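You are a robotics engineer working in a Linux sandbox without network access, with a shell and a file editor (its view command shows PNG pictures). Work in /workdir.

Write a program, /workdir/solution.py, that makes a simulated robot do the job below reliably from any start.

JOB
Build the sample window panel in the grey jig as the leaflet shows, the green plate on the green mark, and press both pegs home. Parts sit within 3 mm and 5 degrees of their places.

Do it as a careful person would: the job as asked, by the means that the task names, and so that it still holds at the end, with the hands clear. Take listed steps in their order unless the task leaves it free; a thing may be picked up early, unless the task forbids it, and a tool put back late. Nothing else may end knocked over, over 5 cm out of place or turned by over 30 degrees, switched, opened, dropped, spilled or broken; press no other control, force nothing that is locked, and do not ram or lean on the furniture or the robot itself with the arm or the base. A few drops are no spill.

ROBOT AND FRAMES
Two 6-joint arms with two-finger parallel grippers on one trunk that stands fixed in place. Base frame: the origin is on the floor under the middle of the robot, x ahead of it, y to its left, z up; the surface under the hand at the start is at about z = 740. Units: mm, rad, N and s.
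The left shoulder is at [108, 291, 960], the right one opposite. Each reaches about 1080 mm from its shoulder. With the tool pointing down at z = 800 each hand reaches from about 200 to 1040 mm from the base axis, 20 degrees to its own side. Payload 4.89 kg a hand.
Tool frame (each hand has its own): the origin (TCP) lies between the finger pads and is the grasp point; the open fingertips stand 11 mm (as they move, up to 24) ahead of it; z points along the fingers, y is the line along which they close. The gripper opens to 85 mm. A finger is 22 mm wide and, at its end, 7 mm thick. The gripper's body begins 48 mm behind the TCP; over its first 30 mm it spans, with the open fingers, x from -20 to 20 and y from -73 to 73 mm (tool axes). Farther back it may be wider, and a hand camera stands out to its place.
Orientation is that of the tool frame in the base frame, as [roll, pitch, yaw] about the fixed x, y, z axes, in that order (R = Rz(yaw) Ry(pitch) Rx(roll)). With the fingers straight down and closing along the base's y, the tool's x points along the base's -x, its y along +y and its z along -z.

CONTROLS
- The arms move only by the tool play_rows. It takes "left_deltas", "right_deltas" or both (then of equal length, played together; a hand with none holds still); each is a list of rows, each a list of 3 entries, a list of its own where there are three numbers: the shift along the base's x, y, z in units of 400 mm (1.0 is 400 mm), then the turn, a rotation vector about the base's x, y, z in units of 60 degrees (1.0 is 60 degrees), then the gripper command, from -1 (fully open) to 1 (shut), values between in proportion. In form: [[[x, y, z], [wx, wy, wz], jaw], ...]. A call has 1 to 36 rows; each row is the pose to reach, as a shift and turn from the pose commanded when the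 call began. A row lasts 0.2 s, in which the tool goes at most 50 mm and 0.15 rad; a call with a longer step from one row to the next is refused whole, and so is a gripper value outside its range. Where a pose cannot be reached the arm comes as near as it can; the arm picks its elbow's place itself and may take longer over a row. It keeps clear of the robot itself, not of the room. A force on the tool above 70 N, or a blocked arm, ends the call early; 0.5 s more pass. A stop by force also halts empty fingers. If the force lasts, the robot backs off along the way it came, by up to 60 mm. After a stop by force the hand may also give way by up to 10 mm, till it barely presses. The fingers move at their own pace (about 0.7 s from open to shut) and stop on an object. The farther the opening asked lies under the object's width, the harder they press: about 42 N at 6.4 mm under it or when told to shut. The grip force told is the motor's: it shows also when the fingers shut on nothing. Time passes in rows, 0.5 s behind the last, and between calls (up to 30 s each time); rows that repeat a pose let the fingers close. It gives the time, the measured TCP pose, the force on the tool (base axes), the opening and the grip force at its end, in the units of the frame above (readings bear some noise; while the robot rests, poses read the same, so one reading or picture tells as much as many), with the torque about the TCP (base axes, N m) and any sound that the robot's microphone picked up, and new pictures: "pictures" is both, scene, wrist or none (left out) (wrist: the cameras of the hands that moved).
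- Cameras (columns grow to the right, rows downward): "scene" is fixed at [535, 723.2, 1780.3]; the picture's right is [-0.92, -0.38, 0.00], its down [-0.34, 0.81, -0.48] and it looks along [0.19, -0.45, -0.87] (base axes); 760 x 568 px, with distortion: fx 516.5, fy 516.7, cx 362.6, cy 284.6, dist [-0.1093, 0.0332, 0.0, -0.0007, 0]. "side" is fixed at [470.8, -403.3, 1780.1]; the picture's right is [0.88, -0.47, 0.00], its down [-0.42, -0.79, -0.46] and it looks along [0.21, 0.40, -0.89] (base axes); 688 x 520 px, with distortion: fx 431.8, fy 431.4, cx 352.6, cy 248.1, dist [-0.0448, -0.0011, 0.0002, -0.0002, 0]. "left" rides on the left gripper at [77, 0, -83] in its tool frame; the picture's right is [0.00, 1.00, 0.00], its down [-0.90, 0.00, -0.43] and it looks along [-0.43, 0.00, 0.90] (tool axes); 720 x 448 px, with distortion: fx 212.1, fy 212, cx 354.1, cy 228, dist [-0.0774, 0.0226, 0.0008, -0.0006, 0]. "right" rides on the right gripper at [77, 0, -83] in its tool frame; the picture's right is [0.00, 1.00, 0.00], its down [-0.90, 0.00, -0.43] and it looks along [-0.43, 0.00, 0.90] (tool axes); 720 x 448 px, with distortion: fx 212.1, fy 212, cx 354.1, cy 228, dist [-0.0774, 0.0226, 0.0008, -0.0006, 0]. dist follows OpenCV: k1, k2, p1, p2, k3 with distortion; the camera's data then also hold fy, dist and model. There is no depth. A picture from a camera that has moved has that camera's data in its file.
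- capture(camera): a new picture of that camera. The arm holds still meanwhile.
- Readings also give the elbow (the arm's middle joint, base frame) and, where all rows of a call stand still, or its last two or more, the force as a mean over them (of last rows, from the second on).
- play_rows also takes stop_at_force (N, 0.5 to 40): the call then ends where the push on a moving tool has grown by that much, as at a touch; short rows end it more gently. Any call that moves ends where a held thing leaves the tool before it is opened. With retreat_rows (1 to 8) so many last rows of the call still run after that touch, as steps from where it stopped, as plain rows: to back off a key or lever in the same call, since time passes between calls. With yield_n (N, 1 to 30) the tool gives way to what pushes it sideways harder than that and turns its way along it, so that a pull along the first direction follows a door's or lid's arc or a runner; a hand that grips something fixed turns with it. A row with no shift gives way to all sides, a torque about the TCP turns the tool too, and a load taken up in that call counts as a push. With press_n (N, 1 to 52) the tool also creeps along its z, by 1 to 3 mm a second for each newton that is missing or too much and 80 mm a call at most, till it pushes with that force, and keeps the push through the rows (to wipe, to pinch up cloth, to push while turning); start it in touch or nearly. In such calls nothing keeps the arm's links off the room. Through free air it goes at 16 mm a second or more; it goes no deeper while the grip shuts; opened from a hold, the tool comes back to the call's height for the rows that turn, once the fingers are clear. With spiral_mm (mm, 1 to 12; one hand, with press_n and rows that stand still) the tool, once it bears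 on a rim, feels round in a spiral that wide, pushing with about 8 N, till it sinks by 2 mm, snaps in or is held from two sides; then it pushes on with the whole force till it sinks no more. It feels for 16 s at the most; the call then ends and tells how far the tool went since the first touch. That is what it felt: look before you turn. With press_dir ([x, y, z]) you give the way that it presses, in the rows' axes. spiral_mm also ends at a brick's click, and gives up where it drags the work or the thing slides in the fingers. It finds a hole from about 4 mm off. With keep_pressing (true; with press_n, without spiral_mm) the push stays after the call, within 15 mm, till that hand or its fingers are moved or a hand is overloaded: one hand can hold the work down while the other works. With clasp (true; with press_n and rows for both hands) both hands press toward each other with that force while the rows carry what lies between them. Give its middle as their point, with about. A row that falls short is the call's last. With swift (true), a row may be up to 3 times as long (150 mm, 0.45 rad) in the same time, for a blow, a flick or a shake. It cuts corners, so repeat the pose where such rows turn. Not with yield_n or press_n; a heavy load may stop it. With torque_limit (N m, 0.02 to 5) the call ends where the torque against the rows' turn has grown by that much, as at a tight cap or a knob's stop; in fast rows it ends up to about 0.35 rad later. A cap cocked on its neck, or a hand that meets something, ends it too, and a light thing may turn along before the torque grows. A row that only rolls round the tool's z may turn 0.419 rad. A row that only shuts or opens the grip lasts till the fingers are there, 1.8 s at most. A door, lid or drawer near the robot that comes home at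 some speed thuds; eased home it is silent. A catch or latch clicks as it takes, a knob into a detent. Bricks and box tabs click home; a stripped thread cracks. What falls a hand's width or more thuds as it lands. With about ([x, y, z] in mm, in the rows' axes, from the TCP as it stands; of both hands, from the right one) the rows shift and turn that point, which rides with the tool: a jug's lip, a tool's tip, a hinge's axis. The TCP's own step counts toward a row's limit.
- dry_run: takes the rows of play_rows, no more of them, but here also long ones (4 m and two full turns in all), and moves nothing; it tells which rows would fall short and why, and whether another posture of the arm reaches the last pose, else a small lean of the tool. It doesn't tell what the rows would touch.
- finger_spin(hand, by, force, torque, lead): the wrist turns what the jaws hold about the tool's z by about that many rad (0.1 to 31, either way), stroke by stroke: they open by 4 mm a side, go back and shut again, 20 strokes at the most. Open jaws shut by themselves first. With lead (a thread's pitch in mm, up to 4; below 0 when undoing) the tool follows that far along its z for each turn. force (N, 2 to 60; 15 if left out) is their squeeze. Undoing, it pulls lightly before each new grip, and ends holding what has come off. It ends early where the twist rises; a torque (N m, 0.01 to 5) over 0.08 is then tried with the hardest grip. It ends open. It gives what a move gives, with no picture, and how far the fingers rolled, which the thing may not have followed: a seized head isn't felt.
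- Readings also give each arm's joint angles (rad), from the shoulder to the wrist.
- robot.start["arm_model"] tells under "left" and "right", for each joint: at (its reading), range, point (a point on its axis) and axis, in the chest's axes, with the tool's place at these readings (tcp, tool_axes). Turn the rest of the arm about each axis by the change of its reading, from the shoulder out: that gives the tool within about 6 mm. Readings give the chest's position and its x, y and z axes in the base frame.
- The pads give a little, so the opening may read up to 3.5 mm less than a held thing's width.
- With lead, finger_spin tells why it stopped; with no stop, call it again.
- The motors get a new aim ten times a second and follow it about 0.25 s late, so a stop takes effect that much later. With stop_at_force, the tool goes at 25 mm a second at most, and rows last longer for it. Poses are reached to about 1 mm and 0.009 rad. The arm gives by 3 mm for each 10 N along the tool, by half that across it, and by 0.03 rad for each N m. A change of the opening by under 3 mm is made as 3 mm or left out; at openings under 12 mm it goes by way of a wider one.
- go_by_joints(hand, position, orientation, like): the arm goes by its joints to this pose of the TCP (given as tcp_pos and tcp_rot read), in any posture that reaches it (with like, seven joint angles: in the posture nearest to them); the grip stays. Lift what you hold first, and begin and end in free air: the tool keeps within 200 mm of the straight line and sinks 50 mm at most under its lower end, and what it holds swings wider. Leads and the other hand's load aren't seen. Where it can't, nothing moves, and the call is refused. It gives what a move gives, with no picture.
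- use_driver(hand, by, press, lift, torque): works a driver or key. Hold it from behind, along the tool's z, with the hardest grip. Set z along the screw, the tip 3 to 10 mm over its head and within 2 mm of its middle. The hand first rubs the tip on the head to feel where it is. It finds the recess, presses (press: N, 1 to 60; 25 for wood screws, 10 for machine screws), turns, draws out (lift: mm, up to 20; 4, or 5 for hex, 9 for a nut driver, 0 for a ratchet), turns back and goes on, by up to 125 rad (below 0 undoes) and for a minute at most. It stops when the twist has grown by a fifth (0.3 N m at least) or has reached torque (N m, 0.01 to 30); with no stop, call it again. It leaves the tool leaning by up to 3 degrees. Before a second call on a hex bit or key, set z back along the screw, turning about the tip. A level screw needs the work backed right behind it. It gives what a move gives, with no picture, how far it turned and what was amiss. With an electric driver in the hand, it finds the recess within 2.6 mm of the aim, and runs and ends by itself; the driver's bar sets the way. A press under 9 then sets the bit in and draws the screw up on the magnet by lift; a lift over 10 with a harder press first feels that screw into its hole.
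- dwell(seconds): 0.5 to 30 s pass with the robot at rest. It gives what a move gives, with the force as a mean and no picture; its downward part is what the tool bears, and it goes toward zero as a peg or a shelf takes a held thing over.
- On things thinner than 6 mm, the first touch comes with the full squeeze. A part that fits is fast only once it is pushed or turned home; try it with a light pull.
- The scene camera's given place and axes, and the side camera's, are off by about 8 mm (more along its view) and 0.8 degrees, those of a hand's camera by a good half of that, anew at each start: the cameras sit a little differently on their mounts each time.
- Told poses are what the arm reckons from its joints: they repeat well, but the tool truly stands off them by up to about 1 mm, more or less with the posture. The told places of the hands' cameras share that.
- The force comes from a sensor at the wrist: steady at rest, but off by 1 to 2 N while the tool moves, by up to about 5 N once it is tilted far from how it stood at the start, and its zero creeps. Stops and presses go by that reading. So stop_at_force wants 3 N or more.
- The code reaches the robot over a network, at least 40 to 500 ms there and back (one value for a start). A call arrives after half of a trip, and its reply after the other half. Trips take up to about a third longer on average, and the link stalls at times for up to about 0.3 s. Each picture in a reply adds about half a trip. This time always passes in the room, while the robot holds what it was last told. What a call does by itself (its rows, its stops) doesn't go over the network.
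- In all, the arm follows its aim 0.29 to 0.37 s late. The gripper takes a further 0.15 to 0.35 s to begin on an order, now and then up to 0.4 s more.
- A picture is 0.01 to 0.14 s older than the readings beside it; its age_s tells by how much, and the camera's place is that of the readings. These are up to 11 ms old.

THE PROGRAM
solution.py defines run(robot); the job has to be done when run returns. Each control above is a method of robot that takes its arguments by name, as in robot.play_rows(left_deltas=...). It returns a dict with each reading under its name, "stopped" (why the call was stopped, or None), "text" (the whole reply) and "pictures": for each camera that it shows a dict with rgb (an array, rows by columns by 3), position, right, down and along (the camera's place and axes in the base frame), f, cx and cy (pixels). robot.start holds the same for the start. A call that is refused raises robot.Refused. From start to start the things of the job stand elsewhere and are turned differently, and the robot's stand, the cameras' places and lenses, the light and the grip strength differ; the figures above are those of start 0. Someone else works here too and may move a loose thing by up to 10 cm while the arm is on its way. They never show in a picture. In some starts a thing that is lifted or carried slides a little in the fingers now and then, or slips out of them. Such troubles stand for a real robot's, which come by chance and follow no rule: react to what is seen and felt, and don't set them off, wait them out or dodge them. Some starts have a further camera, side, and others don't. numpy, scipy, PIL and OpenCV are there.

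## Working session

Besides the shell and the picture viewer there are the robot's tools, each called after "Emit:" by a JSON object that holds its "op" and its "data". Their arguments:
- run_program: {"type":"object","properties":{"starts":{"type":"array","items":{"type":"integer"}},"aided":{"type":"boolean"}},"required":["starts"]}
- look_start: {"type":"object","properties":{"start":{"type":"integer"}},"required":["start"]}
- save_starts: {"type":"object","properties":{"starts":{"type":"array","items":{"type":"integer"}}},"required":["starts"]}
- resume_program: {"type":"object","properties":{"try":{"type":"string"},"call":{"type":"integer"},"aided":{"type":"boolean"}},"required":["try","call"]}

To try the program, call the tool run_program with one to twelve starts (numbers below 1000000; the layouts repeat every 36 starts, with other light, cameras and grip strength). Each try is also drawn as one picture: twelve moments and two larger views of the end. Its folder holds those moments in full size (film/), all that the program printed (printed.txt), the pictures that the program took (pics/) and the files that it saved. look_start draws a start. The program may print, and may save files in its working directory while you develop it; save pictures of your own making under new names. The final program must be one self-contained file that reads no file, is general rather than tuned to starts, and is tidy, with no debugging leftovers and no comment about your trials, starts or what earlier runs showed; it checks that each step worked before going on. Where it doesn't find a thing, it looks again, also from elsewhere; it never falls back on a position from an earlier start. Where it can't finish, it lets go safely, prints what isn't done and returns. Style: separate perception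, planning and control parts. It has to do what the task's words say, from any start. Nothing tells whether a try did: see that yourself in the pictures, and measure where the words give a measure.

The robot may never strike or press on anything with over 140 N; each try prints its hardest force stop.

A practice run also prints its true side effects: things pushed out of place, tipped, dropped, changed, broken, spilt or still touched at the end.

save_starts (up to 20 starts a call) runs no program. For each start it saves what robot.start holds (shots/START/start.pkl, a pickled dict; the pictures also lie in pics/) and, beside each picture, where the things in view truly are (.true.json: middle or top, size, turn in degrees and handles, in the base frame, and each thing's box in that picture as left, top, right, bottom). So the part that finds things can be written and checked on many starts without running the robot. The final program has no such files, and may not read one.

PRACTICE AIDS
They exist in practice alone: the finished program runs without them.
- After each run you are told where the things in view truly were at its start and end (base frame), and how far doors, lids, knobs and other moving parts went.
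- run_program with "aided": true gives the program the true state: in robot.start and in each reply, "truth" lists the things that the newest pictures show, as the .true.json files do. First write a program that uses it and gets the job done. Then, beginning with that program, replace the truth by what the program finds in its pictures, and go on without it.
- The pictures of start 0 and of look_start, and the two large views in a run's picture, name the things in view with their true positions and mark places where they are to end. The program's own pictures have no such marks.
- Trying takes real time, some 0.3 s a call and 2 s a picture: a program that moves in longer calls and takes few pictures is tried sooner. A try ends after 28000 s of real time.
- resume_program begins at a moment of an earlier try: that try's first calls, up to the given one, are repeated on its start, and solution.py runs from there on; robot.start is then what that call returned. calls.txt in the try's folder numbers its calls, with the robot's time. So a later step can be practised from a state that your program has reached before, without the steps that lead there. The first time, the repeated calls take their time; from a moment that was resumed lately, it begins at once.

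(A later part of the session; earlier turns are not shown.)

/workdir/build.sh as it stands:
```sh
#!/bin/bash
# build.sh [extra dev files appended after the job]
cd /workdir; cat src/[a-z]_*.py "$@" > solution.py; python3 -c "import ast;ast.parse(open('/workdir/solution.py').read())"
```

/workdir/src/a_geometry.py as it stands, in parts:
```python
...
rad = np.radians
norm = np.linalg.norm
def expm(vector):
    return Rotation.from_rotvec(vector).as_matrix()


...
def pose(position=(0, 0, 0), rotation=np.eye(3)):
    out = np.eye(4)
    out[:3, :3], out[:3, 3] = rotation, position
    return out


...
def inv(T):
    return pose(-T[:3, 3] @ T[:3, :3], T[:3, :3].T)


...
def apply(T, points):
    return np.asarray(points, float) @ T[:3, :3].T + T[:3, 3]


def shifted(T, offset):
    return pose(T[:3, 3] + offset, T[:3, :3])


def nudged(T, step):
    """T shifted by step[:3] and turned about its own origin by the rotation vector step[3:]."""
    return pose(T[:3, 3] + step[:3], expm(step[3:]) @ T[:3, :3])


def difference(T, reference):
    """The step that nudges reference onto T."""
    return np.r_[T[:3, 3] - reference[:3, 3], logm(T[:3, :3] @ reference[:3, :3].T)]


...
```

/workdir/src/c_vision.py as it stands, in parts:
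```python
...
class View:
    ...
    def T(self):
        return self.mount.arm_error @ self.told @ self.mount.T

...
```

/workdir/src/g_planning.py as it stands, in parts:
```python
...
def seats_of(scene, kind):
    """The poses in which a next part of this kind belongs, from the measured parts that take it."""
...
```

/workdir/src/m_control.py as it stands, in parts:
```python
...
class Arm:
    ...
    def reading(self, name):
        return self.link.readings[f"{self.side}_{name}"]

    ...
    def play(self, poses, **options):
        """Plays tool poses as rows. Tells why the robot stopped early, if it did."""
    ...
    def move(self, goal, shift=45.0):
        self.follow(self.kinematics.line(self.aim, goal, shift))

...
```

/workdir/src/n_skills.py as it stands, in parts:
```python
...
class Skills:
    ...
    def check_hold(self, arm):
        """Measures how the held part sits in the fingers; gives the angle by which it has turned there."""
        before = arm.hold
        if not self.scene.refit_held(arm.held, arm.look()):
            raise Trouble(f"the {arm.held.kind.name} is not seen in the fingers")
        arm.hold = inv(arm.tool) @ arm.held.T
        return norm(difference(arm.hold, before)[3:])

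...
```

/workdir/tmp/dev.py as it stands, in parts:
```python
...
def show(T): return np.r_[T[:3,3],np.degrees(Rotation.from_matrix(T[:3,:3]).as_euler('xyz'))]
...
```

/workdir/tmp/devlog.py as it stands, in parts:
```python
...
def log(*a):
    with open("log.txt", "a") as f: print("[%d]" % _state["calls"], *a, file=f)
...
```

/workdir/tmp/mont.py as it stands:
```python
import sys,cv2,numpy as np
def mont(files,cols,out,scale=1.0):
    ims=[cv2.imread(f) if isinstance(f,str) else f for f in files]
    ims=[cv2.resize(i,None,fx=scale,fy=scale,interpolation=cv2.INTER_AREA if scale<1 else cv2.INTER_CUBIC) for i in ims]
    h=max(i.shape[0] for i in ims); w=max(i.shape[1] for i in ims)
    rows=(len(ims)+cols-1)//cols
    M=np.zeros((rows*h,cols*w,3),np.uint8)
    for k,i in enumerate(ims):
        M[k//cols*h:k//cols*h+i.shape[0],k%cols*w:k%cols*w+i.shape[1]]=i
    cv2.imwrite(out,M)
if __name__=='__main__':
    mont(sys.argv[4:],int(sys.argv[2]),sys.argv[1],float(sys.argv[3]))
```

View /workdir/start0/pics/000_scene.png

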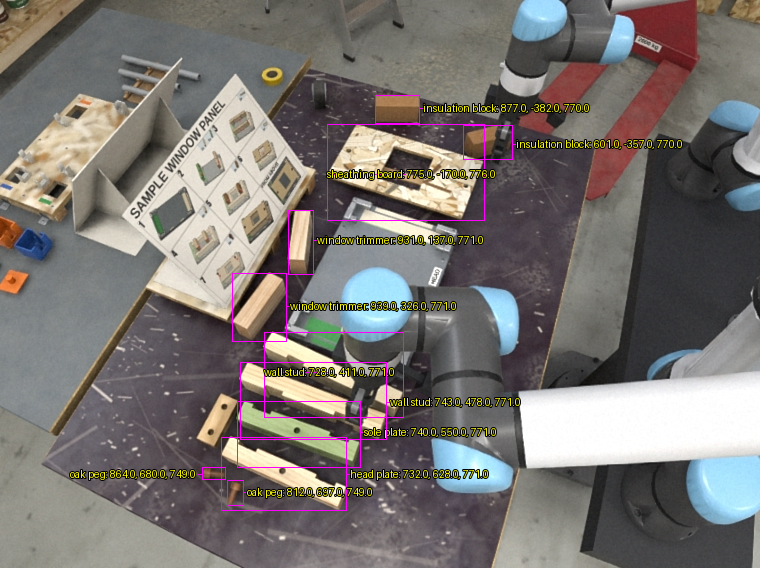

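```bash
cd /workdir && ls runs/010_start1 runs/010_start1/film && cat runs/010_start1/log.txt && cat runs/010_start4/log.txt | tail -60; cat shots/0/pics/000_scene.true.json | head -c 3500
```

```text
runs/010_start1:
calls.txt
film
film.png
log.txt
looks.pkl
pics
printed.txt
solution.py

runs/010_start1/film:
00_0s.png
01_21s.png
02_39s.png
03_61s.png
04_105s.png
05_131s.png
06_160s.png
07_192s.png
08_229s.png
09_273s.png
10_323s.png
11_364s.png
[34] right error [-2.69, -0.63, -2.21, 0.0, 0.0, 0.06] mounts [-0.52, -5.76, -1.34, 0.22, 0.05, 0.01] [0.81, -3.48, -1.18, -0.25, 0.61, 0.04]
[34] jig [629.76, 109.2, 757.14, -0.0, -0.0, -0.1] [('boar', [675.0, -221.0], 0), ('stud', [642.0, 432.0], -177), ('stud', [546.0, 356.0], 180), ('sole', [625.0, 499.0], 179), ('head', [601.0, 570.0], 174), ('trim', [831.0, 9.0], 76), ('trim', [889.0, 428.0], 86), ('insu', [645.0, -437.0], 1), ('insu', [466.0, -416.0], 155)]
[37]     refit sole plate True [0.99, 0.72] [ 0.6 -0.  -0.5] [ 0.   0.4 -0.3]
[37] move sole plate L c0.0 (s0 p0 r0 d28) [624.49, 499.48, 769.66, 0.14, 0.16, 179.03]
[39]     refit sole plate True [0.98, 0.68] [-0.2 -0.2  0.1] [ 0.   0.7 -0.8]
[41]    gripped 38.1 38.4 [-0.5  0.   1.8]
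[44]     refit_held sole plate True [0.9, 0.9, 0.9] [ 0.1 -0.2  0.1] [ 0.1  2.4 -0.6]
[45]    before entry off(part axes) [ 0.1 -0.3  0.1] mrad [-3.1 -0.7 -0.5]
[46]    after entry None off(part axes) [ 0.4 -0.3 13.1] mrad [-1.5  6.4  2.7] [-2.4  1.5  2.4] [-0.05, -0.16, 0.06]
[47]     refit_held sole plate True [0.87, 0.87, 0.85] [ 0.  -0.1  0.3] [-0.   2.5  1.6]
[48]    after descent False off(part axes) [ 0.5 -0.2 -0.5] mrad [-0.3  2.9  3.1] [-3.5  0.9  6.7] [0.08, -0.17, 0.0]
[51]     refit_seated sole plate True [0.96] [-0.2  0.3 -1. ] [-0.1  7.5  0.5]
[51]    seated at [0.24, 160.75, 30.52, -0.0, 0.43, -179.97]
[54]     refit head plate True [0.97, 0.73] [0.6 1.7 0.9] [ 0.  -0.8  0.2]
[54] move head plate L c0.0 (s0 p0 r0 d28) [600.75, 570.24, 769.15, 0.1, 0.1, 174.34]
[56]     refit head plate True [0.98, 0.71] [-0.   0.2  0.2] [-0.  -1.2 -1. ]
[58]    gripped 38.1 39.0 [0.1 0.2 0.5]
[62]     refit_held head plate True [0.95] [-1.3  0.5  0.7] [-0.1 -9.9 -1.4]
[63]    before entry off(part axes) [ 0.3 -0.3  0.1] mrad [-2.  -3.8 -1.2]
[64]    after entry None off(part axes) [-0.2  0.4 12.1] mrad [ 0.5 -0.9 -0.4] [-0.6 -0.4  0.1] [0.07, 0.02, -0.02]
[65]     refit_held head plate True [0.92] [-0.  -0.1  0.3] [  0.1 -10.    0.2]
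[66]    after descent False off(part axes) [ 0.  -0.  -0.3] mrad [ 1.5 -8.   1. ] [-2.3  0.8  7.1] [-0.01, -0.17, 0.0]
[69]     refit_seated head plate True [0.97] [ 0.3 -0.1 -1.4] [-0.1 -8.5  0.3]
[69]    seated at [0.27, -161.11, 30.12, -0.01, -0.49, 0.02]
[72]     refit stud True [0.99, 0.75] [-0.6 -0.9  0.5] [ 0.  -1.5 -2.6]
[72] move stud L c0.0 (s0 p0 r0 d28) [641.11, 431.29, 769.76, 0.02, 0.1, -177.22]
[74]     refit stud True [0.96, 0.67] [ 0.2  0.1 -0.7] [ 0.1 -0.8  0.1]
[76]    gripped 38.1 38.3 [-0.5 -0.6  1. ]
[79]     refit_held stud True [0.93] [-0.4  0.3  2.7] [ -0.  -10.5  -2. ]
[80]    before entry off(part axes) [-0.5 -0.3  0.1] mrad [ 0.1 -3.2  1.4]
[81]    after entry None off(part axes) [ 0.5  0.6 50.8] mrad [ 1.6 -0.5 -3.6] [-1.3  1.   0.5] [0.03, 0.0, -0.01]
[82]     refit_held stud True [0.93] [-0.1  0.3 -1.7] [-0.   8.   1.4]
[83]    after descent False off(part axes) [ 0.2  0.3 -0.7] mrad [-1.6 -2.5 -0.2] [-1.5 -0.5  5.7] [0.25, 0.07, 0.03]
[86]     refit_seated stud True [1.0] [-0.   0.7 -1.5] [-0.  -7.6  0. ]
[86]    seated at [80.53, -0.18, 30.0, -0.0, -0.43, 90.01]
[88]     refit stud True [1.0, 0.75] [-0.2 -1.1  1.2] [-0.   1.1  0.1]
[88] move stud L c0.0 (s0 p0 r0 d28) [545.96, 356.35, 769.85, 0.09, 0.16, 179.48]
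[90]     refit stud True [1.0, 0.69] [-0.1 -0.3 -0.3] [ 0.1  0.9 -0.1]
[92]    gripped 38.1 38.4 [-0.2 -0.4 -0.1]
[95]     refit_held stud True [0.89, 0.89, 0.89] [-0.3 -1.   0.1] [ 0.3  1.9 -4.4]
[96]    before entry off(part axes) [-0.3  0.4  0.7] mrad [-0.7 -0.   2.4]
[97]    after entry None off(part axes) [-0.   0.1 50.8] mrad [ 0.7 -5.1 -3.1] [-1.9  0.1 -0.1] [-0.02, 0.11, 0.04]
[98]     refit_held stud True [0.82, 0.82, 0.82] [-0.3 -0.  -0.1] [ 0.  -0.1  2.6]
[99]    after descent False off(part axes) [-0.1  0.1 -1. ] mrad [ 1.9  1.8 -0.5] [-1.2 -0.6  5.3] [0.24, 0.08, 0.01]
[102]     refit_seated stud True [0.99] [-0.3  0.1 -1.4] [ 0.  -0.5 -0.1]
[102]    seated at [-80.66, 0.06, 30.06, 0.0, -0.03, -90.0]
[104]     refit trimmer True [1.0] [0.2 0.6 0.2] [-0.   0.2  1.9]
[104] move trimmer L c0.0 (s0 p0 r0 d28) [830.8, 9.56, 770.05, 0.04, 0.02, 76.5]
[106]     refit trimmer True [0.99] [ 0.1 -0.1 -0.2] [-0.1  0.2 -1. ]
[108]    gripped 38.1 38.9 [-0.1  0.5 -0.4]
[111]     refit_held trimmer True [0.96] [-0.2  0.3 -0.2] [-0.1 -2.5  1.2]
[112]    before entry off(part axes) [-0.  -0.4  0.4] mrad [ 1.7  6.6 -5.8]
[113]    after entry None off(part axes) [ 0.4 -0.  51. ] mrad [ 1.5 -0.5 -2. ] [ 0.1  0.3 -1.1] [0.02, -0.12, 0.04]
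[114]     refit_held trimmer True [0.93] [-0.1  0.4  0.2] [-0.1  8.7 -2.7]
[115]    after descent False off(part axes) [ 0.3  0.4 -0.7] mrad [  1.4 -10.8  -3.7] [-2.9  0.4  5.6] [0.05, -0.36, 0.06]
[118]     refit_seated trimmer True [0.96] [ 2.  -0.4 -0.4] [  0.  -13.8  -0.7]
[118]    seated at [1.98, 74.57, 31.09, 0.0, -0.79, -0.14]
[120]     refit trimmer True [1.0] [ 0.2  0.5 -0.4] [0.  0.4 4.1]
[120] move trimmer L c0.0 (s0 p0 r0 d28) [888.61, 428.22, 769.66, -0.03, 0.07, 85.99]
[122]     refit trimmer True [1.0] [ 0.  -0.1  0.1] [ 0.1 -0.4  0.3]
[124]    gripped 38.1 38.7 [-0.8  0.5 -0.4]
[127]     refit_held trimmer True [1.0] [-0.4  0.3 -0.4] [ -0.1 -14.3  -1.5]
[128]    before entry off(part axes) [ 0.1 -0.5  0.5] mrad [-1.9 -4.  -1.3]
[129]    after entry None off(part axes) [ 0.2  0.3 50.8] mrad [-1.7  2.7  3.5] [-0.6 -0.5  0.6] [0.06, -0.01, 0.0]
[130]     refit_held trimmer True [0.96] [ 0.1  0.  -0. ] [ 0.  -2.7 -2.1]
[131]    after descent False off(part axes) [ 0.8 -0.2 -0.5] mrad [  0.4 -10.    2.4] [-2.5  0.3  6. ] [0.06, -0.25, 0.01]
[134]     refit_seated trimmer True [0.96] [ 1.6 -0.2 -0.4] [ 0.1 -8.2  2.9]
[134]    seated at [1.52, -75.29, 31.08, 0.01, -0.47, 0.07]
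[137]     refit insulation block True [1.0] [ 0.8  0.4 -0.4] [ 0.  -0.  -1.2]
[137] move insulation block R c0.0 (s0 p0 r0 d11) [645.35, -436.22, 767.1, -0.02, 0.0, 0.81]
[139]     refit insulation block True [0.9] [-0.3 -0.3  0.9] [-0.  -1.2 -3.7]
[141]    gripped 46.4 38.6 [-0.9 -0.1  0.8]
[144]     refit_held insulation block True [0.97] [-0.2  0.2  0.4] [-0.  -5.3 -1.4]
[145]    before entry off(part axes) [ 0.2 -0.6 -0.2] mrad [-2.9  3.6  5. ]
[146]    after entry None off(part axes) [ 0.2 -0.1 51. ] mrad [ 0.6 -1.3  1.9] [ 0.8 -0.7  1.1] [0.1, 0.04, 0.01]
[147]     refit_held insulation block True [1.0] [-0.5  0.4 -0.1] [-0.1 -5.2  0.1]
[148]    after descent False off(part axes) [-0.2  0.4 16.2] mrad [ 0.5 -6.5  2. ] [ 0.3 -0.5  0.8] [0.05, 0.12, 0.02]
[151]     refit_seated insulation block False [0.0] [0. 0. 0.] [0. 0. 0.]
[151]    seated at [-0.07, -118.2, 30.5, 0.0, 0.0, 0.0]
[153]     refit insulation block True [1.0] [-1.  -0.2 -0.1] [  0.    0.1 -16.3]
[153] move insulation block R c0.0 (s0 p0 r0 d11) [467.33, -416.71, 767.32, -0.03, 0.03, 154.72]
[155]     refit insulation block True [0.96] [-0.1  0.   0.3] [ 0.   1.1 -0.2]
[157]    gripped 46.4 38.8 [-0.5 -0.1 -0.7]
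[160]     refit_held insulation block True [1.0] [ 0.1 -0.1  0.1] [-0.   4.1 -0.1]
[161]    before entry off(part axes) [ 0.5  0.5 -0.7] mrad [3.  0.4 3.6]
[162]    after entry None off(part axes) [ 0.6 -0.  50.9] mrad [1.5 1.1 1. ] [-0.2 -0.1  2. ] [0.05, 0.05, 0.01]
[163]     refit_held insulation block True [1.0] [ 0.4 -0.6  0.7] [ 0.1 -3.9 -1.5]
[164]    after descent False off(part axes) [ 0.2 -0.1 15.8] mrad [ 1.6 -2.9 -0.6] [ 0.2 -0.2  1.5] [0.06, 0.12, 0.01]
[167]     refit_seated insulation block False [0.0] [0. 0. 0.] [0. 0. 0.]
[167]    seated at [-0.07, 117.66, 30.5, 0.0, 0.0, 180.0]
[169]     refit board True [0.99] [0.  0.4 0.2] [-0.8 -1.2 -1. ]
[169] move board R c0.0 (s0 p0 r0 d8) [674.95, -220.5, 775.66, 0.18, -0.15, -0.1]
[171]     refit board True [0.93] [ 0.  -0.2 -0.3] [ 1.6  0.6 -0.5]
[173]    gripped 38.1 38.7 [-1.6 -0.1  2. ]
[176]     refit_held board True [0.96] [-1.7 -0.7 -0. ] [ 1.3  5.  -3.3]
[178]    after descent False off(part axes) [ 0.2 -0.2  0. ] mrad [ 6.9  2.  -5.8] [0.5 0.1 4.7] [-0.18, -0.03, -0.08]
[181]     refit_seated board True [0.99] [-0.2 -0.7  0.1] [-0.7 -0.5 -4.5]
[181]    seated at [0.91, -0.34, 67.56, -0.04, -0.03, 89.75]
[46]    after entry None off(part axes) [-0.3 -0.3 12.2] mrad [ 4.1 -3.   1.4] [ 0.4 -0.2  1. ] [0.05, 0.11, -0.04]
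[47]     refit_held sole plate True [0.76, 0.76, 0.53] [ 0.4  0.2 -0.7] [0.  7.1 1.5]
[48]    after descent False off(part axes) [ 0.  -0.4 -0.4] mrad [2.1 2.1 3. ] [-1.3  0.   5.6] [-0.01, -0.15, 0.0]
[51]     refit_seated sole plate True [0.9] [0.9 0.  0.9] [-0.1  0.3  3. ]
[51]    seated at [-0.89, 160.99, 32.44, -0.0, 0.02, -179.83]
[53]     refit head plate True [0.99, 0.75] [ 0.4  0.1 -0.1] [-0.  -0.3  0.7]
[53] move head plate L c0.0 (s0 p0 r0 d28) [850.73, 604.77, 770.51, 0.01, -0.05, -1.71]
[55]     refit head plate True [0.99, 0.72] [-0.4  0.2  0.1] [ 0.   0.2 -0.6]
[57]    gripped 38.0 25.4 [-0.6 -0.7 -0.1]
[60]     refit_held head plate True [0.95] [0.  1.9 1. ] [ -0.6 -10.5   1. ]
[61]    before entry off(part axes) [ 0.1 -0.1  0. ] mrad [2.6 2.7 1.3]
[62]    after entry None off(part axes) [-0.2  0.6 12.1] mrad [-2.1 -1.5  1.5] [0.5 0.7 0.5] [0.08, 0.09, -0.1]
[63]     refit_held head plate True [0.93] [-0.  -0.3 -0.9] [ 0.1  5.3 -1.2]
[64]    after descent False off(part axes) [ 0.1  0.2 -0.7] mrad [-2.1 -0.2  0.3] [-0.1  0.7  4. ] [0.01, 0.14, 0.0]
[67]     refit_seated head plate True [0.95] [-0.1  0.4 -1.2] [ 0.  -6.9  0.5]
[67]    seated at [-0.07, -160.61, 30.28, 0.0, -0.39, 0.03]
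[69]     refit stud True [1.0, 0.78] [0.1 1.  1.2] [ 0.  -1.5  0.8]
[69] move stud L c0.0 (s0 p0 r0 d28) [651.92, 373.07, 770.3, -0.0, -0.17, -3.37]
[71]     refit stud True [1.0, 0.64] [-0.2  0.5 -0.1] [0.  0.1 0.4]
[73]    gripped 38.0 25.6 [0.4 0.8 0.4]
[76]     refit_held stud True [0.83, 0.9] [-1.4 -0.1  4. ] [-0.  -9.2 -5.4]
[77]    before entry off(part axes) [-0.2  0.3  0.2] mrad [ 0.1 -0.8  3.5]
[78]    after entry None off(part axes) [ 0.2 -0.3 51.3] mrad [-3.6 -0.2 -1.9] [-1.2 -0.5 -0.2] [-0.06, 0.12, -0.17]
[79]     refit_held stud True [0.52, 0.8, 0.68] [-0.7  1.2 -4. ] [-0.3  8.1 -2.6]
[80]    after descent False off(part axes) [-0.6  0.5 -1. ] mrad [ 1.3 -1.1 -3.5] [-0.5  0.2  4.8] [0.03, 0.1, -0.09]
[83]     refit_seated stud True [0.97] [ 0.5  0.6 -0.8] [ -0.  -13.9   1.4]
[83]    seated at [-80.86, -0.47, 30.68, -0.0, -0.8, -89.77]
[85]     refit stud True [1.0, 0.75] [0.5 0.9 1.3] [-0.  -1.8  1. ]
[85] move stud L c0.0 (s0 p0 r0 d28) [692.5, 301.28, 770.63, 0.08, -0.12, -2.09]
[87]     refit stud True [1.0, 0.66] [ 0.2  0.3 -0.2] [ 0.1 -0.4  0.6]
[89]    gripped 38.0 26.3 [-0.3  0.1  0.9]
[92]     refit_held stud True [0.71, 0.83, 0.86] [ 0.2 -0.1  1.7] [-0.1 -3.7  2.4]
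[93]    before entry off(part axes) [ 0.8 -0.2  0.1] mrad [ 0.1 -3.   1.8]
[94]    after entry None off(part axes) [ 0.5  0.1 50.4] mrad [-0.5  1.3 -1.5] [-1.  -0.1 -0.4] [-0.02, 0.07, 0.04]
[95]     refit_held stud True [0.86, 0.86, 0.86] [-0.2  0.7 -1.2] [-0.2  7.  -0.3]
[96]    after descent False off(part axes) [ 0.2  0.  -0.7] mrad [-1.9 -5.7 -1.9] [-0.6 -0.4  5.2] [0.15, 0.2, 0.0]
[99]     refit_seated stud True [1.0] [ 0.4 -0.5 -1.1] [ -0.  -10.5  -2.6]
[99]    seated at [81.0, 0.74, 30.36, -0.0, -0.6, 90.0]
[102]     refit trimmer True [0.99] [ 0.1  0.7 -0.5] [0.  0.1 2.4]
[102] move trimmer R c0.0 (s0 p0 r0 d28) [876.6, -50.23, 770.44, 0.02, -0.01, 77.11]
[104]     refit trimmer True [0.98] [0.2 0.2 0.2] [-0.  -0.8  0.7]
[106]    gripped 38.0 25.5 [ 0.2 -0.2 -0.1]
[109]     refit_held trimmer True [0.97] [ 0.1 -0.2 -0.2] [ 0.  -7.8 -0.4]
[110]    before entry off(part axes) [ 0.2 -0.7 -0. ] mrad [-1.  -1.2  2.4]
[111]    after entry None off(part axes) [ 1.5  0.1 53. ] mrad [ 1.6 -0.8 -1.5] [ 4.  -0.4  3.7] [0.12, 0.07, -0.07]
[112]     refit_held trimmer True [0.67, 0.96] [ 0.1 -0.1  0.9] [ 0.1 47.9 -2.1]
[113]    after descent True off(part axes) [ 1.9 -0.1 23.6] mrad [-1.4 14.  -7.7] [ 2.4 -0.5  1.5] [0.04, 0.12, -0.02]
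[115]     refit_held trimmer False [0.19, 0.11, 0.31] [0. 0. 0.] [0. 0. 0.]
[122]     refit trimmer True [1.0] [-0.2  0.1 -0.7] [-0.   0.2  0.7]
[122] move trimmer L c0.0 (s0 p0 r0 d28) [881.14, 166.82, 771.08, 0.01, 0.02, 83.03]
[124]     refit trimmer True [1.0] [-0.1  0.4 -0.5] [-0.1 -0.2 -1.2]
[126]    gripped 38.0 25.6 [ 0.1 -0.6  0.1]
[129]     refit_held trimmer True [0.63, 0.9, 0.77] [-0.1  1.4 -0.5] [ -0.3 -10.9  -5. ]
[130]    before entry off(part axes) [0.4 0.  0.3] mrad [ 0.1 -1.2  1.5]
[131]    after entry None off(part axes) [ 0.3  0.6 51.1] mrad [-2.   1.1 -0.9] [-0.6  0.6 -0.5] [0.15, 0.07, -0.03]
[132]     refit_held trimmer True [0.79, 0.77, 0.81] [-2.7 -0.1  0.1] [  0.  -26.1  -0.1]
[133]    after descent False off(part axes) [-1.7 -0.3 -1.3] mrad [-4.1  3.  -1.8] [-4.6 -0.9  5.5] [0.12, 0.34, 0.01]
[136]     refit_seated trimmer True [0.97] [ 1.2 -0.  -0.7] [ 0.  -2.2  0.2]
[136]    seated at [1.11, 75.13, 30.84, 0.0, -0.13, 0.49]
[139]     refit trimmer False [0.3] [0. 0. 0.] [0. 0. 0.]
{"time_s": 0.0, "things": [{"name": "sole plate", "centre": [740.0, 550.0, 771.0], "size": [240.0, 38.0, 63.0], "yaw": -177.0, "tilt": 0, "foot_top_z": [740.0, 803.0], "box": [237, 401, 360, 467]}, {"name": "head plate", "centre": [732.0, 628.0, 771.0], "size": [240.0, 38.0, 63.0], "yaw": 180.0, "tilt": 0, "foot_top_z": [740.0, 803.0], "box": [221, 437, 346, 510]}, {"name": "wall stud", "centre": [728.0, 411.0, 771.0], "size": [299.0, 38.0, 63.0], "yaw": -4.0, "tilt": 0, "foot_top_z": [740.0, 803.0], "box": [264, 332, 403, 417]}, {"name": "window trimmer", "centre": [939.0, 326.0, 771.0], "size": [139.0, 38.0, 63.0], "yaw": -97.0, "tilt": 0, "foot_top_z": [740.0, 803.0], "box": [232, 273, 286, 341]}, {"name": "insulation block", "centre": [601.0, -357.0, 770.0], "size":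 [46.0, 122.0, 61.0], "yaw": -48.0, "tilt": 0, "foot_top_z": [740.0, 801.0], "box": [463, 125, 512, 159]}, {"name": "wall stud", "centre": [743.0, 478.0, 771.0], "size": [299.0, 38.0, 63.0], "yaw": 1.0, "tilt": 0, "foot_top_z": [740.0, 803.0], "box": [240, 362, 386, 439]}, {"name": "window trimmer", "centre": [931.0, 137.0, 771.0], "size": [139.0, 38.0, 63.0], "yaw": -70.0, "tilt": 0, "foot_top_z": [740.0, 803.0], "box": [288, 210, 313, 274]}, {"name": "insulation block", "centre": [877.0, -382.0, 770.0], "size": [46.0, 122.0, 61.0], "yaw": 111.0, "tilt": 0, "foot_top_z": [740.0, 801.0], "box": [375, 95, 419, 123]}, {"name": "sheathing board", "centre": [775.0, -170.0, 776.0], "size": [360.0, 200.0, 9.0], "yaw": 0.0, "tilt": 0, "foot_top_z": [772.0, 781.0], "box": [327, 124, 484, 220]}, {"name": "oak peg", "centre": [812.0, 697.0, 749.0], "size": [21.0, 21.0, 41.0], "yaw": 45.0, "tilt": 80, "foot_top_z": [733.0, 765.0], "box": [227, 480, 243, 505]}, {"name": "oak peg", "centre": [864.0, 680.0, 749.0], "size": [21.0, 21.0, 41.0], "yaw": -168.0, "tilt": 80, "foot_top_z": [735.0, 763.0], "box": [202, 467, 225, 479]}]}
```

```bash
cd /workdir && cat tmp/x1.py; cat runs/011_start26/log.txt | tail -30; cat runs/010_start4/calls.txt | sed -n 105,118p | cut -c1-260; tail -20 runs/010_start26/log.txt; tail -8 runs/010_start12/log.txt
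```

```text
def experiment(job):
    arm = job.left; part = arm.held; sc = job.scene
    for p in sc.seated(): log(p.kind.name, show(inv(sc.jig.T) @ p.T))
    seat = seats_of(sc, part.kind)[0]; log("seat", show(inv(sc.jig.T) @ seat))
    job.check_hold(arm)
    R = seat[:3, :3]
    for rep in range(2):
        rows = [T @ inv(arm.hold) for T in entry_path(part, seat, 63, arm.kinematics.base)]
        arm.move(rows[0], 20); arm.play([rows[0]] * 3); f0 = arm.force; t0 = np.array(arm.reading("wrist_torque"))
        for k in range(6):
            arm.play(rows[1 + 5 * k:6 + 5 * k])
            d = difference(arm.tool, rows[5 + 5 * k])
            log("stage", k + 1, "err", d[:3] @ R, d[3:] @ R * 1000, "F", (arm.force - f0) @ R, "T(mNm)", (np.array(arm.reading("wrist_torque")) - t0) @ R * 1000)
            h = arm.hold; job.check_hold(arm); arm.hold = h
        arm.move(shifted(arm.aim, Z * 40), 10); job.check_hold(arm)
[94] sole plate [-0.73, 161.17, 31.5, 0.01, -0.06, 179.96]
[94] head plate [-0.1, -161.23, 30.66, 0.0, -0.12, -0.01]
[94] seat [80.58, -0.07, 31.5, 0.0, 0.0, 90.12]
[95]     refit_held stud True [0.83, 0.88, 0.88] [-0.8 -0.1  2. ] [ 0.  12.8 -1.1]
[98] stage 1 err [-0.1 -0.4  0.1] [-3.  -8.8 -1. ] F [-0.5  0.3  0.1] T(mNm) [-40.1 -59.9  20. ]
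[99]     refit_held stud True [0.93] [-0.5  0.3 -1.4] [-0.1 -7.8 -1.5]
[100] stage 2 err [0.2 0.1 0. ] [-5.  -8.8 -1. ] F [-0.3  0.  -0. ] T(mNm) [-10.1 -40.   10. ]
[101]     refit_held stud True [0.9, 0.9] [-0.6  0.4 -1.1] [-0.1 -7.2 -1.5]
[102] stage 3 err [0.7 0.  0.2] [-3.  -3.4 -2.3] F [-0.6  0.1 -0. ] T(mNm) [-30.1 -80.   10. ]
[103]     refit_held stud True [0.88, 0.88, 0.88] [-1.   0.3 -1.9] [-0.1 -4.5 -2.1]
[104] stage 4 err [ 0.7 -0.5  0.3] [-6.  -1.4  4.6] F [-0.3 -2.2  0.3] T(mNm) [-80.    0.1 230. ]
[105]     refit_held stud True [0.9] [-0.7 -0.2 -1.3] [ 0.  -6.7 -4.4]
[106] stage 5 err [ 0.3 -0.6  1.3] [-11.7  -8.2   0.9] F [ 0.3 -2.8  2.9] T(mNm) [-170.5 -289.7  160. ]
[107]     refit_held stud True [0.88, 0.88, 0.68] [-0.8  0.4 -1.5] [-0.1 -8.7 -1.8]
[108] stage 6 err [-0.1  0.2  0.7] [ -2.7 -13.2  -3. ] F [-2.6 -1.1  2.7] T(mNm) [ -50.7 -399.9   -0. ]
[109]     refit_held stud True [0.88, 0.88, 0.86] [-0.6  0.3 -1. ] [ -0.1 -48.2  -1.7]
[111]     refit_held stud True [0.88, 0.88, 0.88] [-0.2  0.2 -0. ] [ -0.1 -15.9   6.7]
[114] stage 1 err [ 0.3  0.  -0.2] [-0.9 -2.8 -2.7] F [0.2 0.5 0.6] T(mNm) [-60.   30.1 -10. ]
[115]     refit_held stud True [0.86, 0.86, 0.86] [-0.3  0.4 -1.3] [ -0.1 -28.   -3.4]
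[116] stage 2 err [-0.4  0.  -0.4] [-0.9 -2.8 -2.7] F [ 0.   0.5 -0.1] T(mNm) [-100.     0.2  -20. ]
[117]     refit_held stud True [0.83, 0.83, 0.83] [-0.2  0.5 -0.9] [ -0.1 -27.2  -3.4]
[118] stage 3 err [ 0.  -0.   0.3] [ 0.9 -2.5  1. ] F [0.3 0.9 1.1] T(mNm) [-69.7 160.1 -60. ]
[119]     refit_held stud True [0.88, 0.88, 0.88] [-0.4  0.3 -1.4] [ -0.  -16.4  -6.8]
[120] stage 4 err [ 0.3 -0.2  0.3] [-3.1 -4.4 11. ] F [ 0.8 -1.9  0.4] T(mNm) [-120.    20.2  260. ]
[121]     refit_held stud True [0.88, 0.86, 0.88] [-0.1  0.  -0.1] [ -0.  -11.5  -3.4]
[122] stage 5 err [-0.5 -0.3  0.6] [-4.8 -1.   8.7] F [ 0.6 -1.9  1.9] T(mNm) [-190.     0.3  180. ]
[123]     refit_held stud True [0.88, 0.88, 0.88] [-0.2  0.5 -1.6] [ -0.1 -24.9  -6.2]
[124] stage 6 err [-0.3  0.   0.8] [-2.8 -8.   1.7] F [-1.3 -0.6  3. ] T(mNm) [-100.4 -229.8  -20. ]
[125]     refit_held stud True [0.88, 0.88, 0.9] [ 0.5  0.4 -1.6] [ -0.1 -39.9  -5.3]
[127]     refit_held stud True [0.93] [-0.  -0.1 -0. ] [ -0.  -15.2   1. ]
105 265.3 s play_rows
106 267.7 s play_rows
107 269.8 s play_rows
108 273.6 s play_rows
109 274.0 s capture
110 275.5 s play_rows
111 282.5 s play_rows
112 282.9 s capture
113 287.3 s play_rows
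114 290.3 s play_rows
115 290.7 s capture
116 293.4 s play_rows
117 293.9 s capture
118 297.6 s play_rows
[89]     refit stud True [0.96, 0.65] [-0.4  0.3  0.3] [0.  0.8 0.6]
[91]    gripped 38.0 33.5 [-2.5 -0.6  5.5]
[94]     refit_held stud True [0.83, 0.88, 0.9] [-1.  -0.2  2.1] [ 0.  13.3 -1.4]
[95]    before entry off(part axes) [-0.3 -0.4  0.1] mrad [0.  0.3 3.6]
[96]    after entry None off(part axes) [-0.1 -0.3 51.4] mrad [ 0.5 -7.7  0.7] [-0.3 -1.3  1.9] [0.3, 0.0, 0.02]
[97]     refit_held stud True [0.93] [ 0.1  0.8 -1.5] [ -0.2 -52.8  -0.9]
[99]     refit_held stud True [0.86, 0.95] [-0.3 -0.2  0.3] [ 0.  17.5  5.8]
[100]    before entry off(part axes) [-0.  -0.1  0.2] mrad [-1.9  1.4 -1.7]
[101]    after entry None off(part axes) [-0.1  0.1 51.6] mrad [ 3.3 -9.9  0.6] [-0.6 -2.3  2.5] [0.24, 0.14, 0.15]
[102]     refit_held stud True [0.91] [ 0.2  0.1 -0. ] [  0.  -44.   -3.6]
[104]     refit_held stud True [0.79, 0.9] [-0.   0.   0.6] [-0.  26.9  7.4]
[105]    before entry off(part axes) [ 0.2 -0.5  0.4] mrad [ 0.1 -2.7  2.4]
[106]    after entry None off(part axes) [-0.2  0.5 52.1] mrad [  3.2 -11.    2.3] [ 1.3 -2.2  3.7] [0.22, 0.07, 0.17]
[107]     refit_held stud True [0.88, 0.88, 0.88] [-0.   0.2 -0.6] [ -0.  -41.9  -6.4]
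[109]     refit_held stud True [0.72, 0.9] [ 0.4 -0.5  0.6] [ 0.2 38.1  5.8]
[110]    before entry off(part axes) [ 0.2 -0.1  0.2] mrad [ 3.5  2.9 -1.4]
[111]    after entry None off(part axes) [-0.1 -0.3 51.4] mrad [ -1.7 -10.8   1.8] [-0.6 -1.4  2.4] [0.2, 0.02, 0.11]
[112]     refit_held stud True [0.93] [-0.1  0.8 -0.8] [ -0.2 -44.   -7. ]
[114]     refit_held stud True [0.84, 0.93] [ 0.3 -0.5  0.8] [ 0.1 36.5  7.4]
[122]     refit stud False [0.33, 0.26] [0. 0. 0.] [0. 0. 0.]
[92]    gripped 38.0 33.8 [0.2 0.3 0.6]
[93] STOP stopped in row 5 (left hand): the held thing left the tool; the commanded pose is now the measured one
[100]     refit stud True [0.72, 0.64] [ 0.6  0.3 -0.1] [-0.  -0.3 -0.5]
[100] move stud L c0.0 (s0 p0 r0 d28) [669.16, 289.71, 773.37, -0.02, -0.02, -0.07]
[102]     refit stud True [0.69, 0.52] [8.  0.  0.4] [-0.  -0.2 -0. ]
[111]     refit stud True [0.65, 0.61] [-0.1  0.1 -0.1] [ 0.   0.  -1.6]
[111] move stud L c2.5 (s0 p0 r0 d16) [669.74, 291.55, 772.42, -0.01, -0.01, -0.12]
[113]     refit stud True [0.73, 0.6] [ 0.1 -0.2 -0.8] [ 0.  -0.7  0.8]
```

```bash
cd /workdir && cat > tmp/x2.py <<'EOF'
def cocked(part, seat, sx, sy, along, across, height, rise, roll):
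    corner = part.shape.size / 2 * [sx, sy, -1]
    return seat @ pose(corner + [sx * along, sy * across, height], expm([-sy * rad(roll), sx * rise / part.shape.size[0], 0])) @ pose(-corner)
def experiment(job):
    arm = job.right; part = arm.held; sc = job.scene
    seat = min(seats_of(sc, part.kind), key=lambda s: norm(difference(s, part.T) * [1,1,1,99,99,99])); log("seat", show(inv(sc.jig.T) @ seat))
    R = seat[:3, :3]; sx, sy = np.where(apply(inv(seat), arm.kinematics.base)[:2] < 0, -1, 1); log(sx, sy)
    def rep(tag):
        d = difference(arm.tool @ arm.hold, seat)
        log(tag, "off", d[:3] @ R, d[3:] @ R * 1000, "F", (arm.force - f0) @ R, "T(mNm)", (np.array(arm.reading("wrist_torque")) - t0) @ R * 1000, "t", job.link.readings["time_s"])
    def to(st, n=3, **k):
        goal = cocked(part, seat, sx, sy, *st) @ inv(arm.hold); d = difference(goal, arm.aim)
        return arm.play([nudged(arm.aim, d * (i + 1) / n) for i in range(n)] + [goal] * 3, **k)
    def look():
        h = arm.hold; job.check_hold(arm); arm.hold = h
    for mode in range(3):
        arm.move(cocked(part, seat, sx, sy, -2.5, -2.5, 71, 7, 10) @ inv(arm.hold), 20); arm.play([arm.aim] * 3)
        f0 = arm.force; t0 = np.array(arm.reading("wrist_torque")); arm.free_force = f0
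        to((-2.5, -2.5, 57, 7, 10)); rep("dip")
        for a in (-1, .5, 2):
            to((a, -2.5, 57, 7, 10)); rep("along %.1f" % a)
        to((1.5, -2.5, 58.5, 0, 10)); rep("lowered")
        for a in (0, 1.5, 3):
            to((0.5, a, 58.5, 0, 10)); rep("across %.1f" % a)
        to((.5, 2, 58, 0, 0)); rep("righted"); look()
        if mode == 0:
            s = arm.play([arm.aim] * 8, yield_n=1); rep("still yield"); log(s, job.link.readings["text"][:200])
            arm.aim = arm.tool
        if mode == 1:
            s = arm.play([arm.aim] * 8, yield_n=2); rep("still yield"); log(s, job.link.readings["text"][:200])
            arm.aim = arm.tool
        for k in range(3):
            s = arm.play([shifted(arm.aim, -Z * 3 * (i + 1)) for i in range(5)], yield_n=(1, 2, 2)[mode]); rep("down yield"); log(s, job.link.readings["text"][:200])
            arm.aim = arm.tool; look()
        arm.move(shifted(arm.aim, Z * 80), 10); job.check_hold(arm)
EOF
python3 tmp/mkresume.py 010 4 109 tmp/x2.py
```

```text
(no output)
```

Emit:
{"op": "resume_program", "data": {"try": "010_start4", "call": 109}}

```text
start 4: the program ran to its end; ended at 343 s after 36 calls; force stops 0; side effects: wp trimmer1 is still touched; picture: runs/012_start4/film.png
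truly, at the start (base frame, mm): sole plate middle [665.0, 439.0, 771.0], turned -179.0 degrees; head plate middle [850.0, 603.0, 771.0], turned -2.0 degrees; wall stud middle [692.0, 300.0, 771.0], turned -2.0 degrees; window trimmer middle [881.0, 166.0, 771.0], turned -97.0 degrees; insulation block middle [522.0, -463.0, 770.0], turned 120.0 degrees; wall stud middle [651.0, 372.0, 771.0], turned -3.0 degrees; window trimmer middle [876.0, -52.0, 771.0], turned 77.0 degrees; insulation block middle [737.0, -489.0, 770.0], turned -177.0 degrees; sheathing board middle [725.0, -270.0, 776.0], turned 0.0 degrees; oak peg middle [548.0, 508.0, 749.0], turned -24.0 degrees; oak peg middle [928.0, 340.0, 749.0], turned 131.0 degrees
truly, at the end (base frame, mm): sole plate middle [680.0, 221.0, 789.0], turned 180.0 degrees; head plate middle [679.0, -102.0, 790.0], turned 0.0 degrees; wall stud middle [761.0, 59.0, 789.0], turned 90.0 degrees; window trimmer middle [881.0, 166.0, 771.0], turned -97.0 degrees; insulation block middle [522.0, -463.0, 770.0], turned 120.0 degrees; wall stud middle [598.0, 59.0, 789.0], turned -90.0 degrees; window trimmer middle [682.0, -17.0, 838.0], turned 0.0 degrees; insulation block middle [737.0, -489.0, 770.0], turned -177.0 degrees; sheathing board middle [725.0, -270.0, 776.0], turned 0.0 degrees; oak peg middle [548.0, 508.0, 749.0], turned -24.0 degrees; oak peg middle [928.0, 340.0, 749.0], turned 131.0 degrees; leaflet middle [1041.0, 63.0, 923.0], turned -90.0 degrees
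Trouble the trimmer is not seen in the fingers
```

```bash
cd /workdir && cat runs/012_start4/log.txt | cut -c1-330
```

```text
[109] seat [0.22, -74.84, 31.5, 0.0, 0.0, 0.48]
[109] -1 -1
[112] dip off [ 0.4 -3.4 63.5] [176.3 -51.6  -3.8] F [ 0.3 -0.4  0.2] T(mNm) [ 60.4  39.4 -20. ] t 279.9
[113] along -1.0 off [-0.6 -4.  63.4] [176.3 -51.6  -3.8] F [ 0.7 -0.2  0.4] T(mNm) [ 20.9  99.8 -20. ] t 282.2
[114] along 0.5 off [-2.  -3.4 63.6] [176.3 -53.6  -3.6] F [ 1.4 -0.6  0.2] T(mNm) [ 69.9 -10.7  10. ] t 284.4
[115] along 2.0 off [-2.4 -3.4 63.4] [176.3 -56.6  -3.3] F [ 3.3 -0.9  0.9] T(mNm) [ 89.5 -50.8  50. ] t 286.7
[116] lowered off [-1.3 -2.6 61.5] [175.6  -4.    0.2] F [-0.2 -0.5  0.1] T(mNm) [ 49.7 -30.5 -50. ] t 289.0
[117] across 0.0 off [-0.2 -5.  61.7] [176.6  -4.1  -0.8] F [ 0.1  0.1 -0. ] T(mNm) [  0.1  10.  -50. ] t 291.3
[118] across 1.5 off [-0.5 -6.  62. ] [181.6  -2.2  -1.9] F [-0.4  2.5  1.4] T(mNm) [131.  108.8 -20. ] t 293.5
[119] across 3.0 off [-0.4 -7.3 62.6] [182.6  -3.3  -2.8] F [0.4 3.6 2.1] T(mNm) [ 140.5   48.7 -100. ] t 295.8
[120] righted off [-0.3 -1.4 59. ] [ 3.6  0.  -1.1] F [0.3 0.4 1.5] T(mNm) [101.4 149.1 -70. ] t 298.1
[121]     refit_held trimmer True [0.97] [-0.   0.1 -0.1] [-0.  -8.  -1.1]
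[122] still yield off [-0.3 -1.3 58.9] [ 3.6 -2.  -3.1] F [0.1 0.4 1.4] T(mNm) [121.  108.9 -70. ] t 301.4
[122] None time_s: 301.4
left_tcp_pos: [420.0, 540.0, 1050.1]
left_tcp_rot: [-3.138, -0.002, -3.14]
left_contact_force: [0.7, -1.1, 0.2]
left_mean force: [0.46, -0.89, 0.16]
left_wrist_torque: [0.17, 0.09, 0.0]

[123] down yield off [-0.7 -0.7 43.1] [ 0.4 -2.  -3.1] F [ 0.2  1.1 -0.2] T(mNm) [ 100.9   99.1 -110. ] t 303.5
[123] None time_s: 303.5
left_tcp_pos: [420.1, 540.0, 1050.1]
left_tcp_rot: [-3.138, -0.002, -3.14]
left_contact_force: [0.4, -0.7, 0.2]
left_wrist_torque: [0.11, 0.04, 0.02]
left_grip_width: 47.6
left_gripper_f
[124]     refit_held trimmer True [0.93] [-0.1 -0.4 -0.4] [ 0.1 -7.7  0.3]
[125] down yield off [-0.5 -0.6 28.7] [ 0.4 -2.  -3.1] F [-0.2  0.5  0.1] T(mNm) [140.5  48.7 -90. ] t 306.2
[125] None time_s: 306.2
left_tcp_pos: [420.1, 540.0, 1050.1]
left_tcp_rot: [-3.138, -0.002, -3.14]
left_contact_force: [0.5, -0.8, 0.1]
left_wrist_torque: [0.13, 0.06, 0.01]
left_grip_width: 47.6
left_gripper_f
[126]     refit_held trimmer True [0.93] [ 0.  -0.5 -0.6] [ 0.1 -7.5  0.8]
[127] down yield off [-0.6 -0.6 13.8] [ 0.4 -2.  -3.1] F [-0.2  0.8 -0.7] T(mNm) [ 120.    -1.1 -100. ] t 308.9
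[127] None time_s: 308.9
left_tcp_pos: [420.1, 540.0, 1050.1]
left_tcp_rot: [-3.138, -0.002, -3.14]
left_contact_force: [0.5, -0.6, 0.0]
left_wrist_torque: [0.09, 0.06, 0.02]
left_grip_width: 47.6
left_gripper_f
[128]     refit_held trimmer True [0.93] [-0.1 -0.5 -0.1] [  0.1 -10.4   0.7]
[130]     refit_held trimmer True [0.97] [ 0.1 -0.3 -0.3] [  0.1 -10.2  -0.8]
[133] dip off [ 0.9 -3.6 63.4] [174.6 -52.3  -1.1] F [-0.5  0.1  0.2] T(mNm) [-20.8 -89.8 -30. ] t 319.0
[134] along -1.0 off [-1.1 -3.7 63.2] [174.6 -52.3  -1.1] F [-0.4 -0.4  0.2] T(mNm) [ 39.3 -70.4 -10. ] t 321.3
[135] along 0.5 off [-2.2 -4.2 63.2] [174.6 -52.3  -1.1] F [-0.1 -0.2  0.4] T(mNm) [ 19.6 -40.2 -30. ] t 323.6
[136] along 2.0 off [-2.7 -3.9 63.7] [172.7 -57.1   1.3] F [ 2.3 -0.4  1.2] T(mNm) [ -51.4 -149.5   20. ] t 325.8
[137] lowered off [-1.8 -3.5 61.6] [177.7  -0.2  -2.7] F [-0.6 -0.3  0.7] T(mNm) [  19.  -110.2  -30. ] t 328.1
[138] across 0.0 off [-0.3 -6.  61.4] [177.7  -0.2  -2.7] F [-0.9  0.   0.2] T(mNm) [ -21.2 -129.8  -20. ] t 330.3
[139] across 1.5 off [-0.4 -7.3 61.7] [177.7  -0.2  -2.7] F [-0.7  0.5  0.9] T(mNm) [  -0.9 -100.   -50. ] t 332.6
[140] across 3.0 off [-0.6 -7.6 62.1] [183.7  -0.3  -3.7] F [0.  2.6 1.5] T(mNm) [ 129.1 -101.2 -100. ] t 334.8
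[141] righted off [-0.9 -2.2 58.9] [-1.5 -0.2 -1.9] F [-0.9 -0.1  1.1] T(mNm) [ 150.4   38.6 -100. ] t 337.1
[142]     refit_held trimmer True [0.97] [-0.1  0.2  0. ] [-0.  -4.3 -1.8]
[143] still yield off [-0.8 -2.1 58.9] [-1.5 -2.2 -1.9] F [-0.8  0.   0.9] T(mNm) [ 140.3   28.7 -100. ] t 340.3
[143] None time_s: 340.3
left_tcp_pos: [420.0, 540.0, 1050.1]
left_tcp_rot: [-3.138, -0.002, -3.14]
left_contact_force: [0.7, -0.4, 0.1]
left_mean force: [0.76, -0.63, 0.0]
left_wrist_torque: [0.07, 0.1, 0.01]
l
[144] down yield off [ 2.6 -1.4 46.1] [ 1.7 -6.2 -3.9] F [6.  1.6 4.9] T(mNm) [ 200.3   28.1 -140. ] t 342.4
[144] None time_s: 342.4
left_tcp_pos: [420.1, 540.0, 1050.1]
left_tcp_rot: [-3.138, -0.002, -3.14]
left_contact_force: [0.8, -0.6, 0.1]
left_wrist_torque: [0.09, 0.1, 0.01]
left_grip_width: 47.6
left_gripper_fo
[145]     refit_held trimmer False [0.41, 0.59, 0.59] [0. 0. 0.] [0. 0. 0.]
```

```bash
cd /workdir && ls runs/012_start4/pics | head -40; cd tmp && python3 - <<'EOF'
import cv2,glob,numpy as np
fs=sorted(glob.glob('/workdir/runs/012_start4/pics/*right.png'))
print(fs)
from mont import mont
ims=[cv2.resize(cv2.imread(f)[40:448,200:520],None,fx=2,fy=2,interpolation=cv2.INTER_CUBIC) for f in (fs[-7],fs[-2],fs[-1])]
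mont(ims,3,'a.png')
EOF
```

```text
136_right.json
136_right.png
149_right.json
149_right.png
152_right.json
152_right.png
155_right.json
155_right.png
157_right.json
157_right.png
159_right.json
159_right.png
172_right.json
172_right.png
176_right.json
176_right.png
['/workdir/runs/012_start4/pics/136_right.png', '/workdir/runs/012_start4/pics/149_right.png', '/workdir/runs/012_start4/pics/152_right.png', '/workdir/runs/012_start4/pics/155_right.png', '/workdir/runs/012_start4/pics/157_right.png', '/workdir/runs/012_start4/pics/159_right.png', '/workdir/runs/012_start4/pics/172_right.png', '/workdir/runs/012_start4/pics/176_right.png']
```

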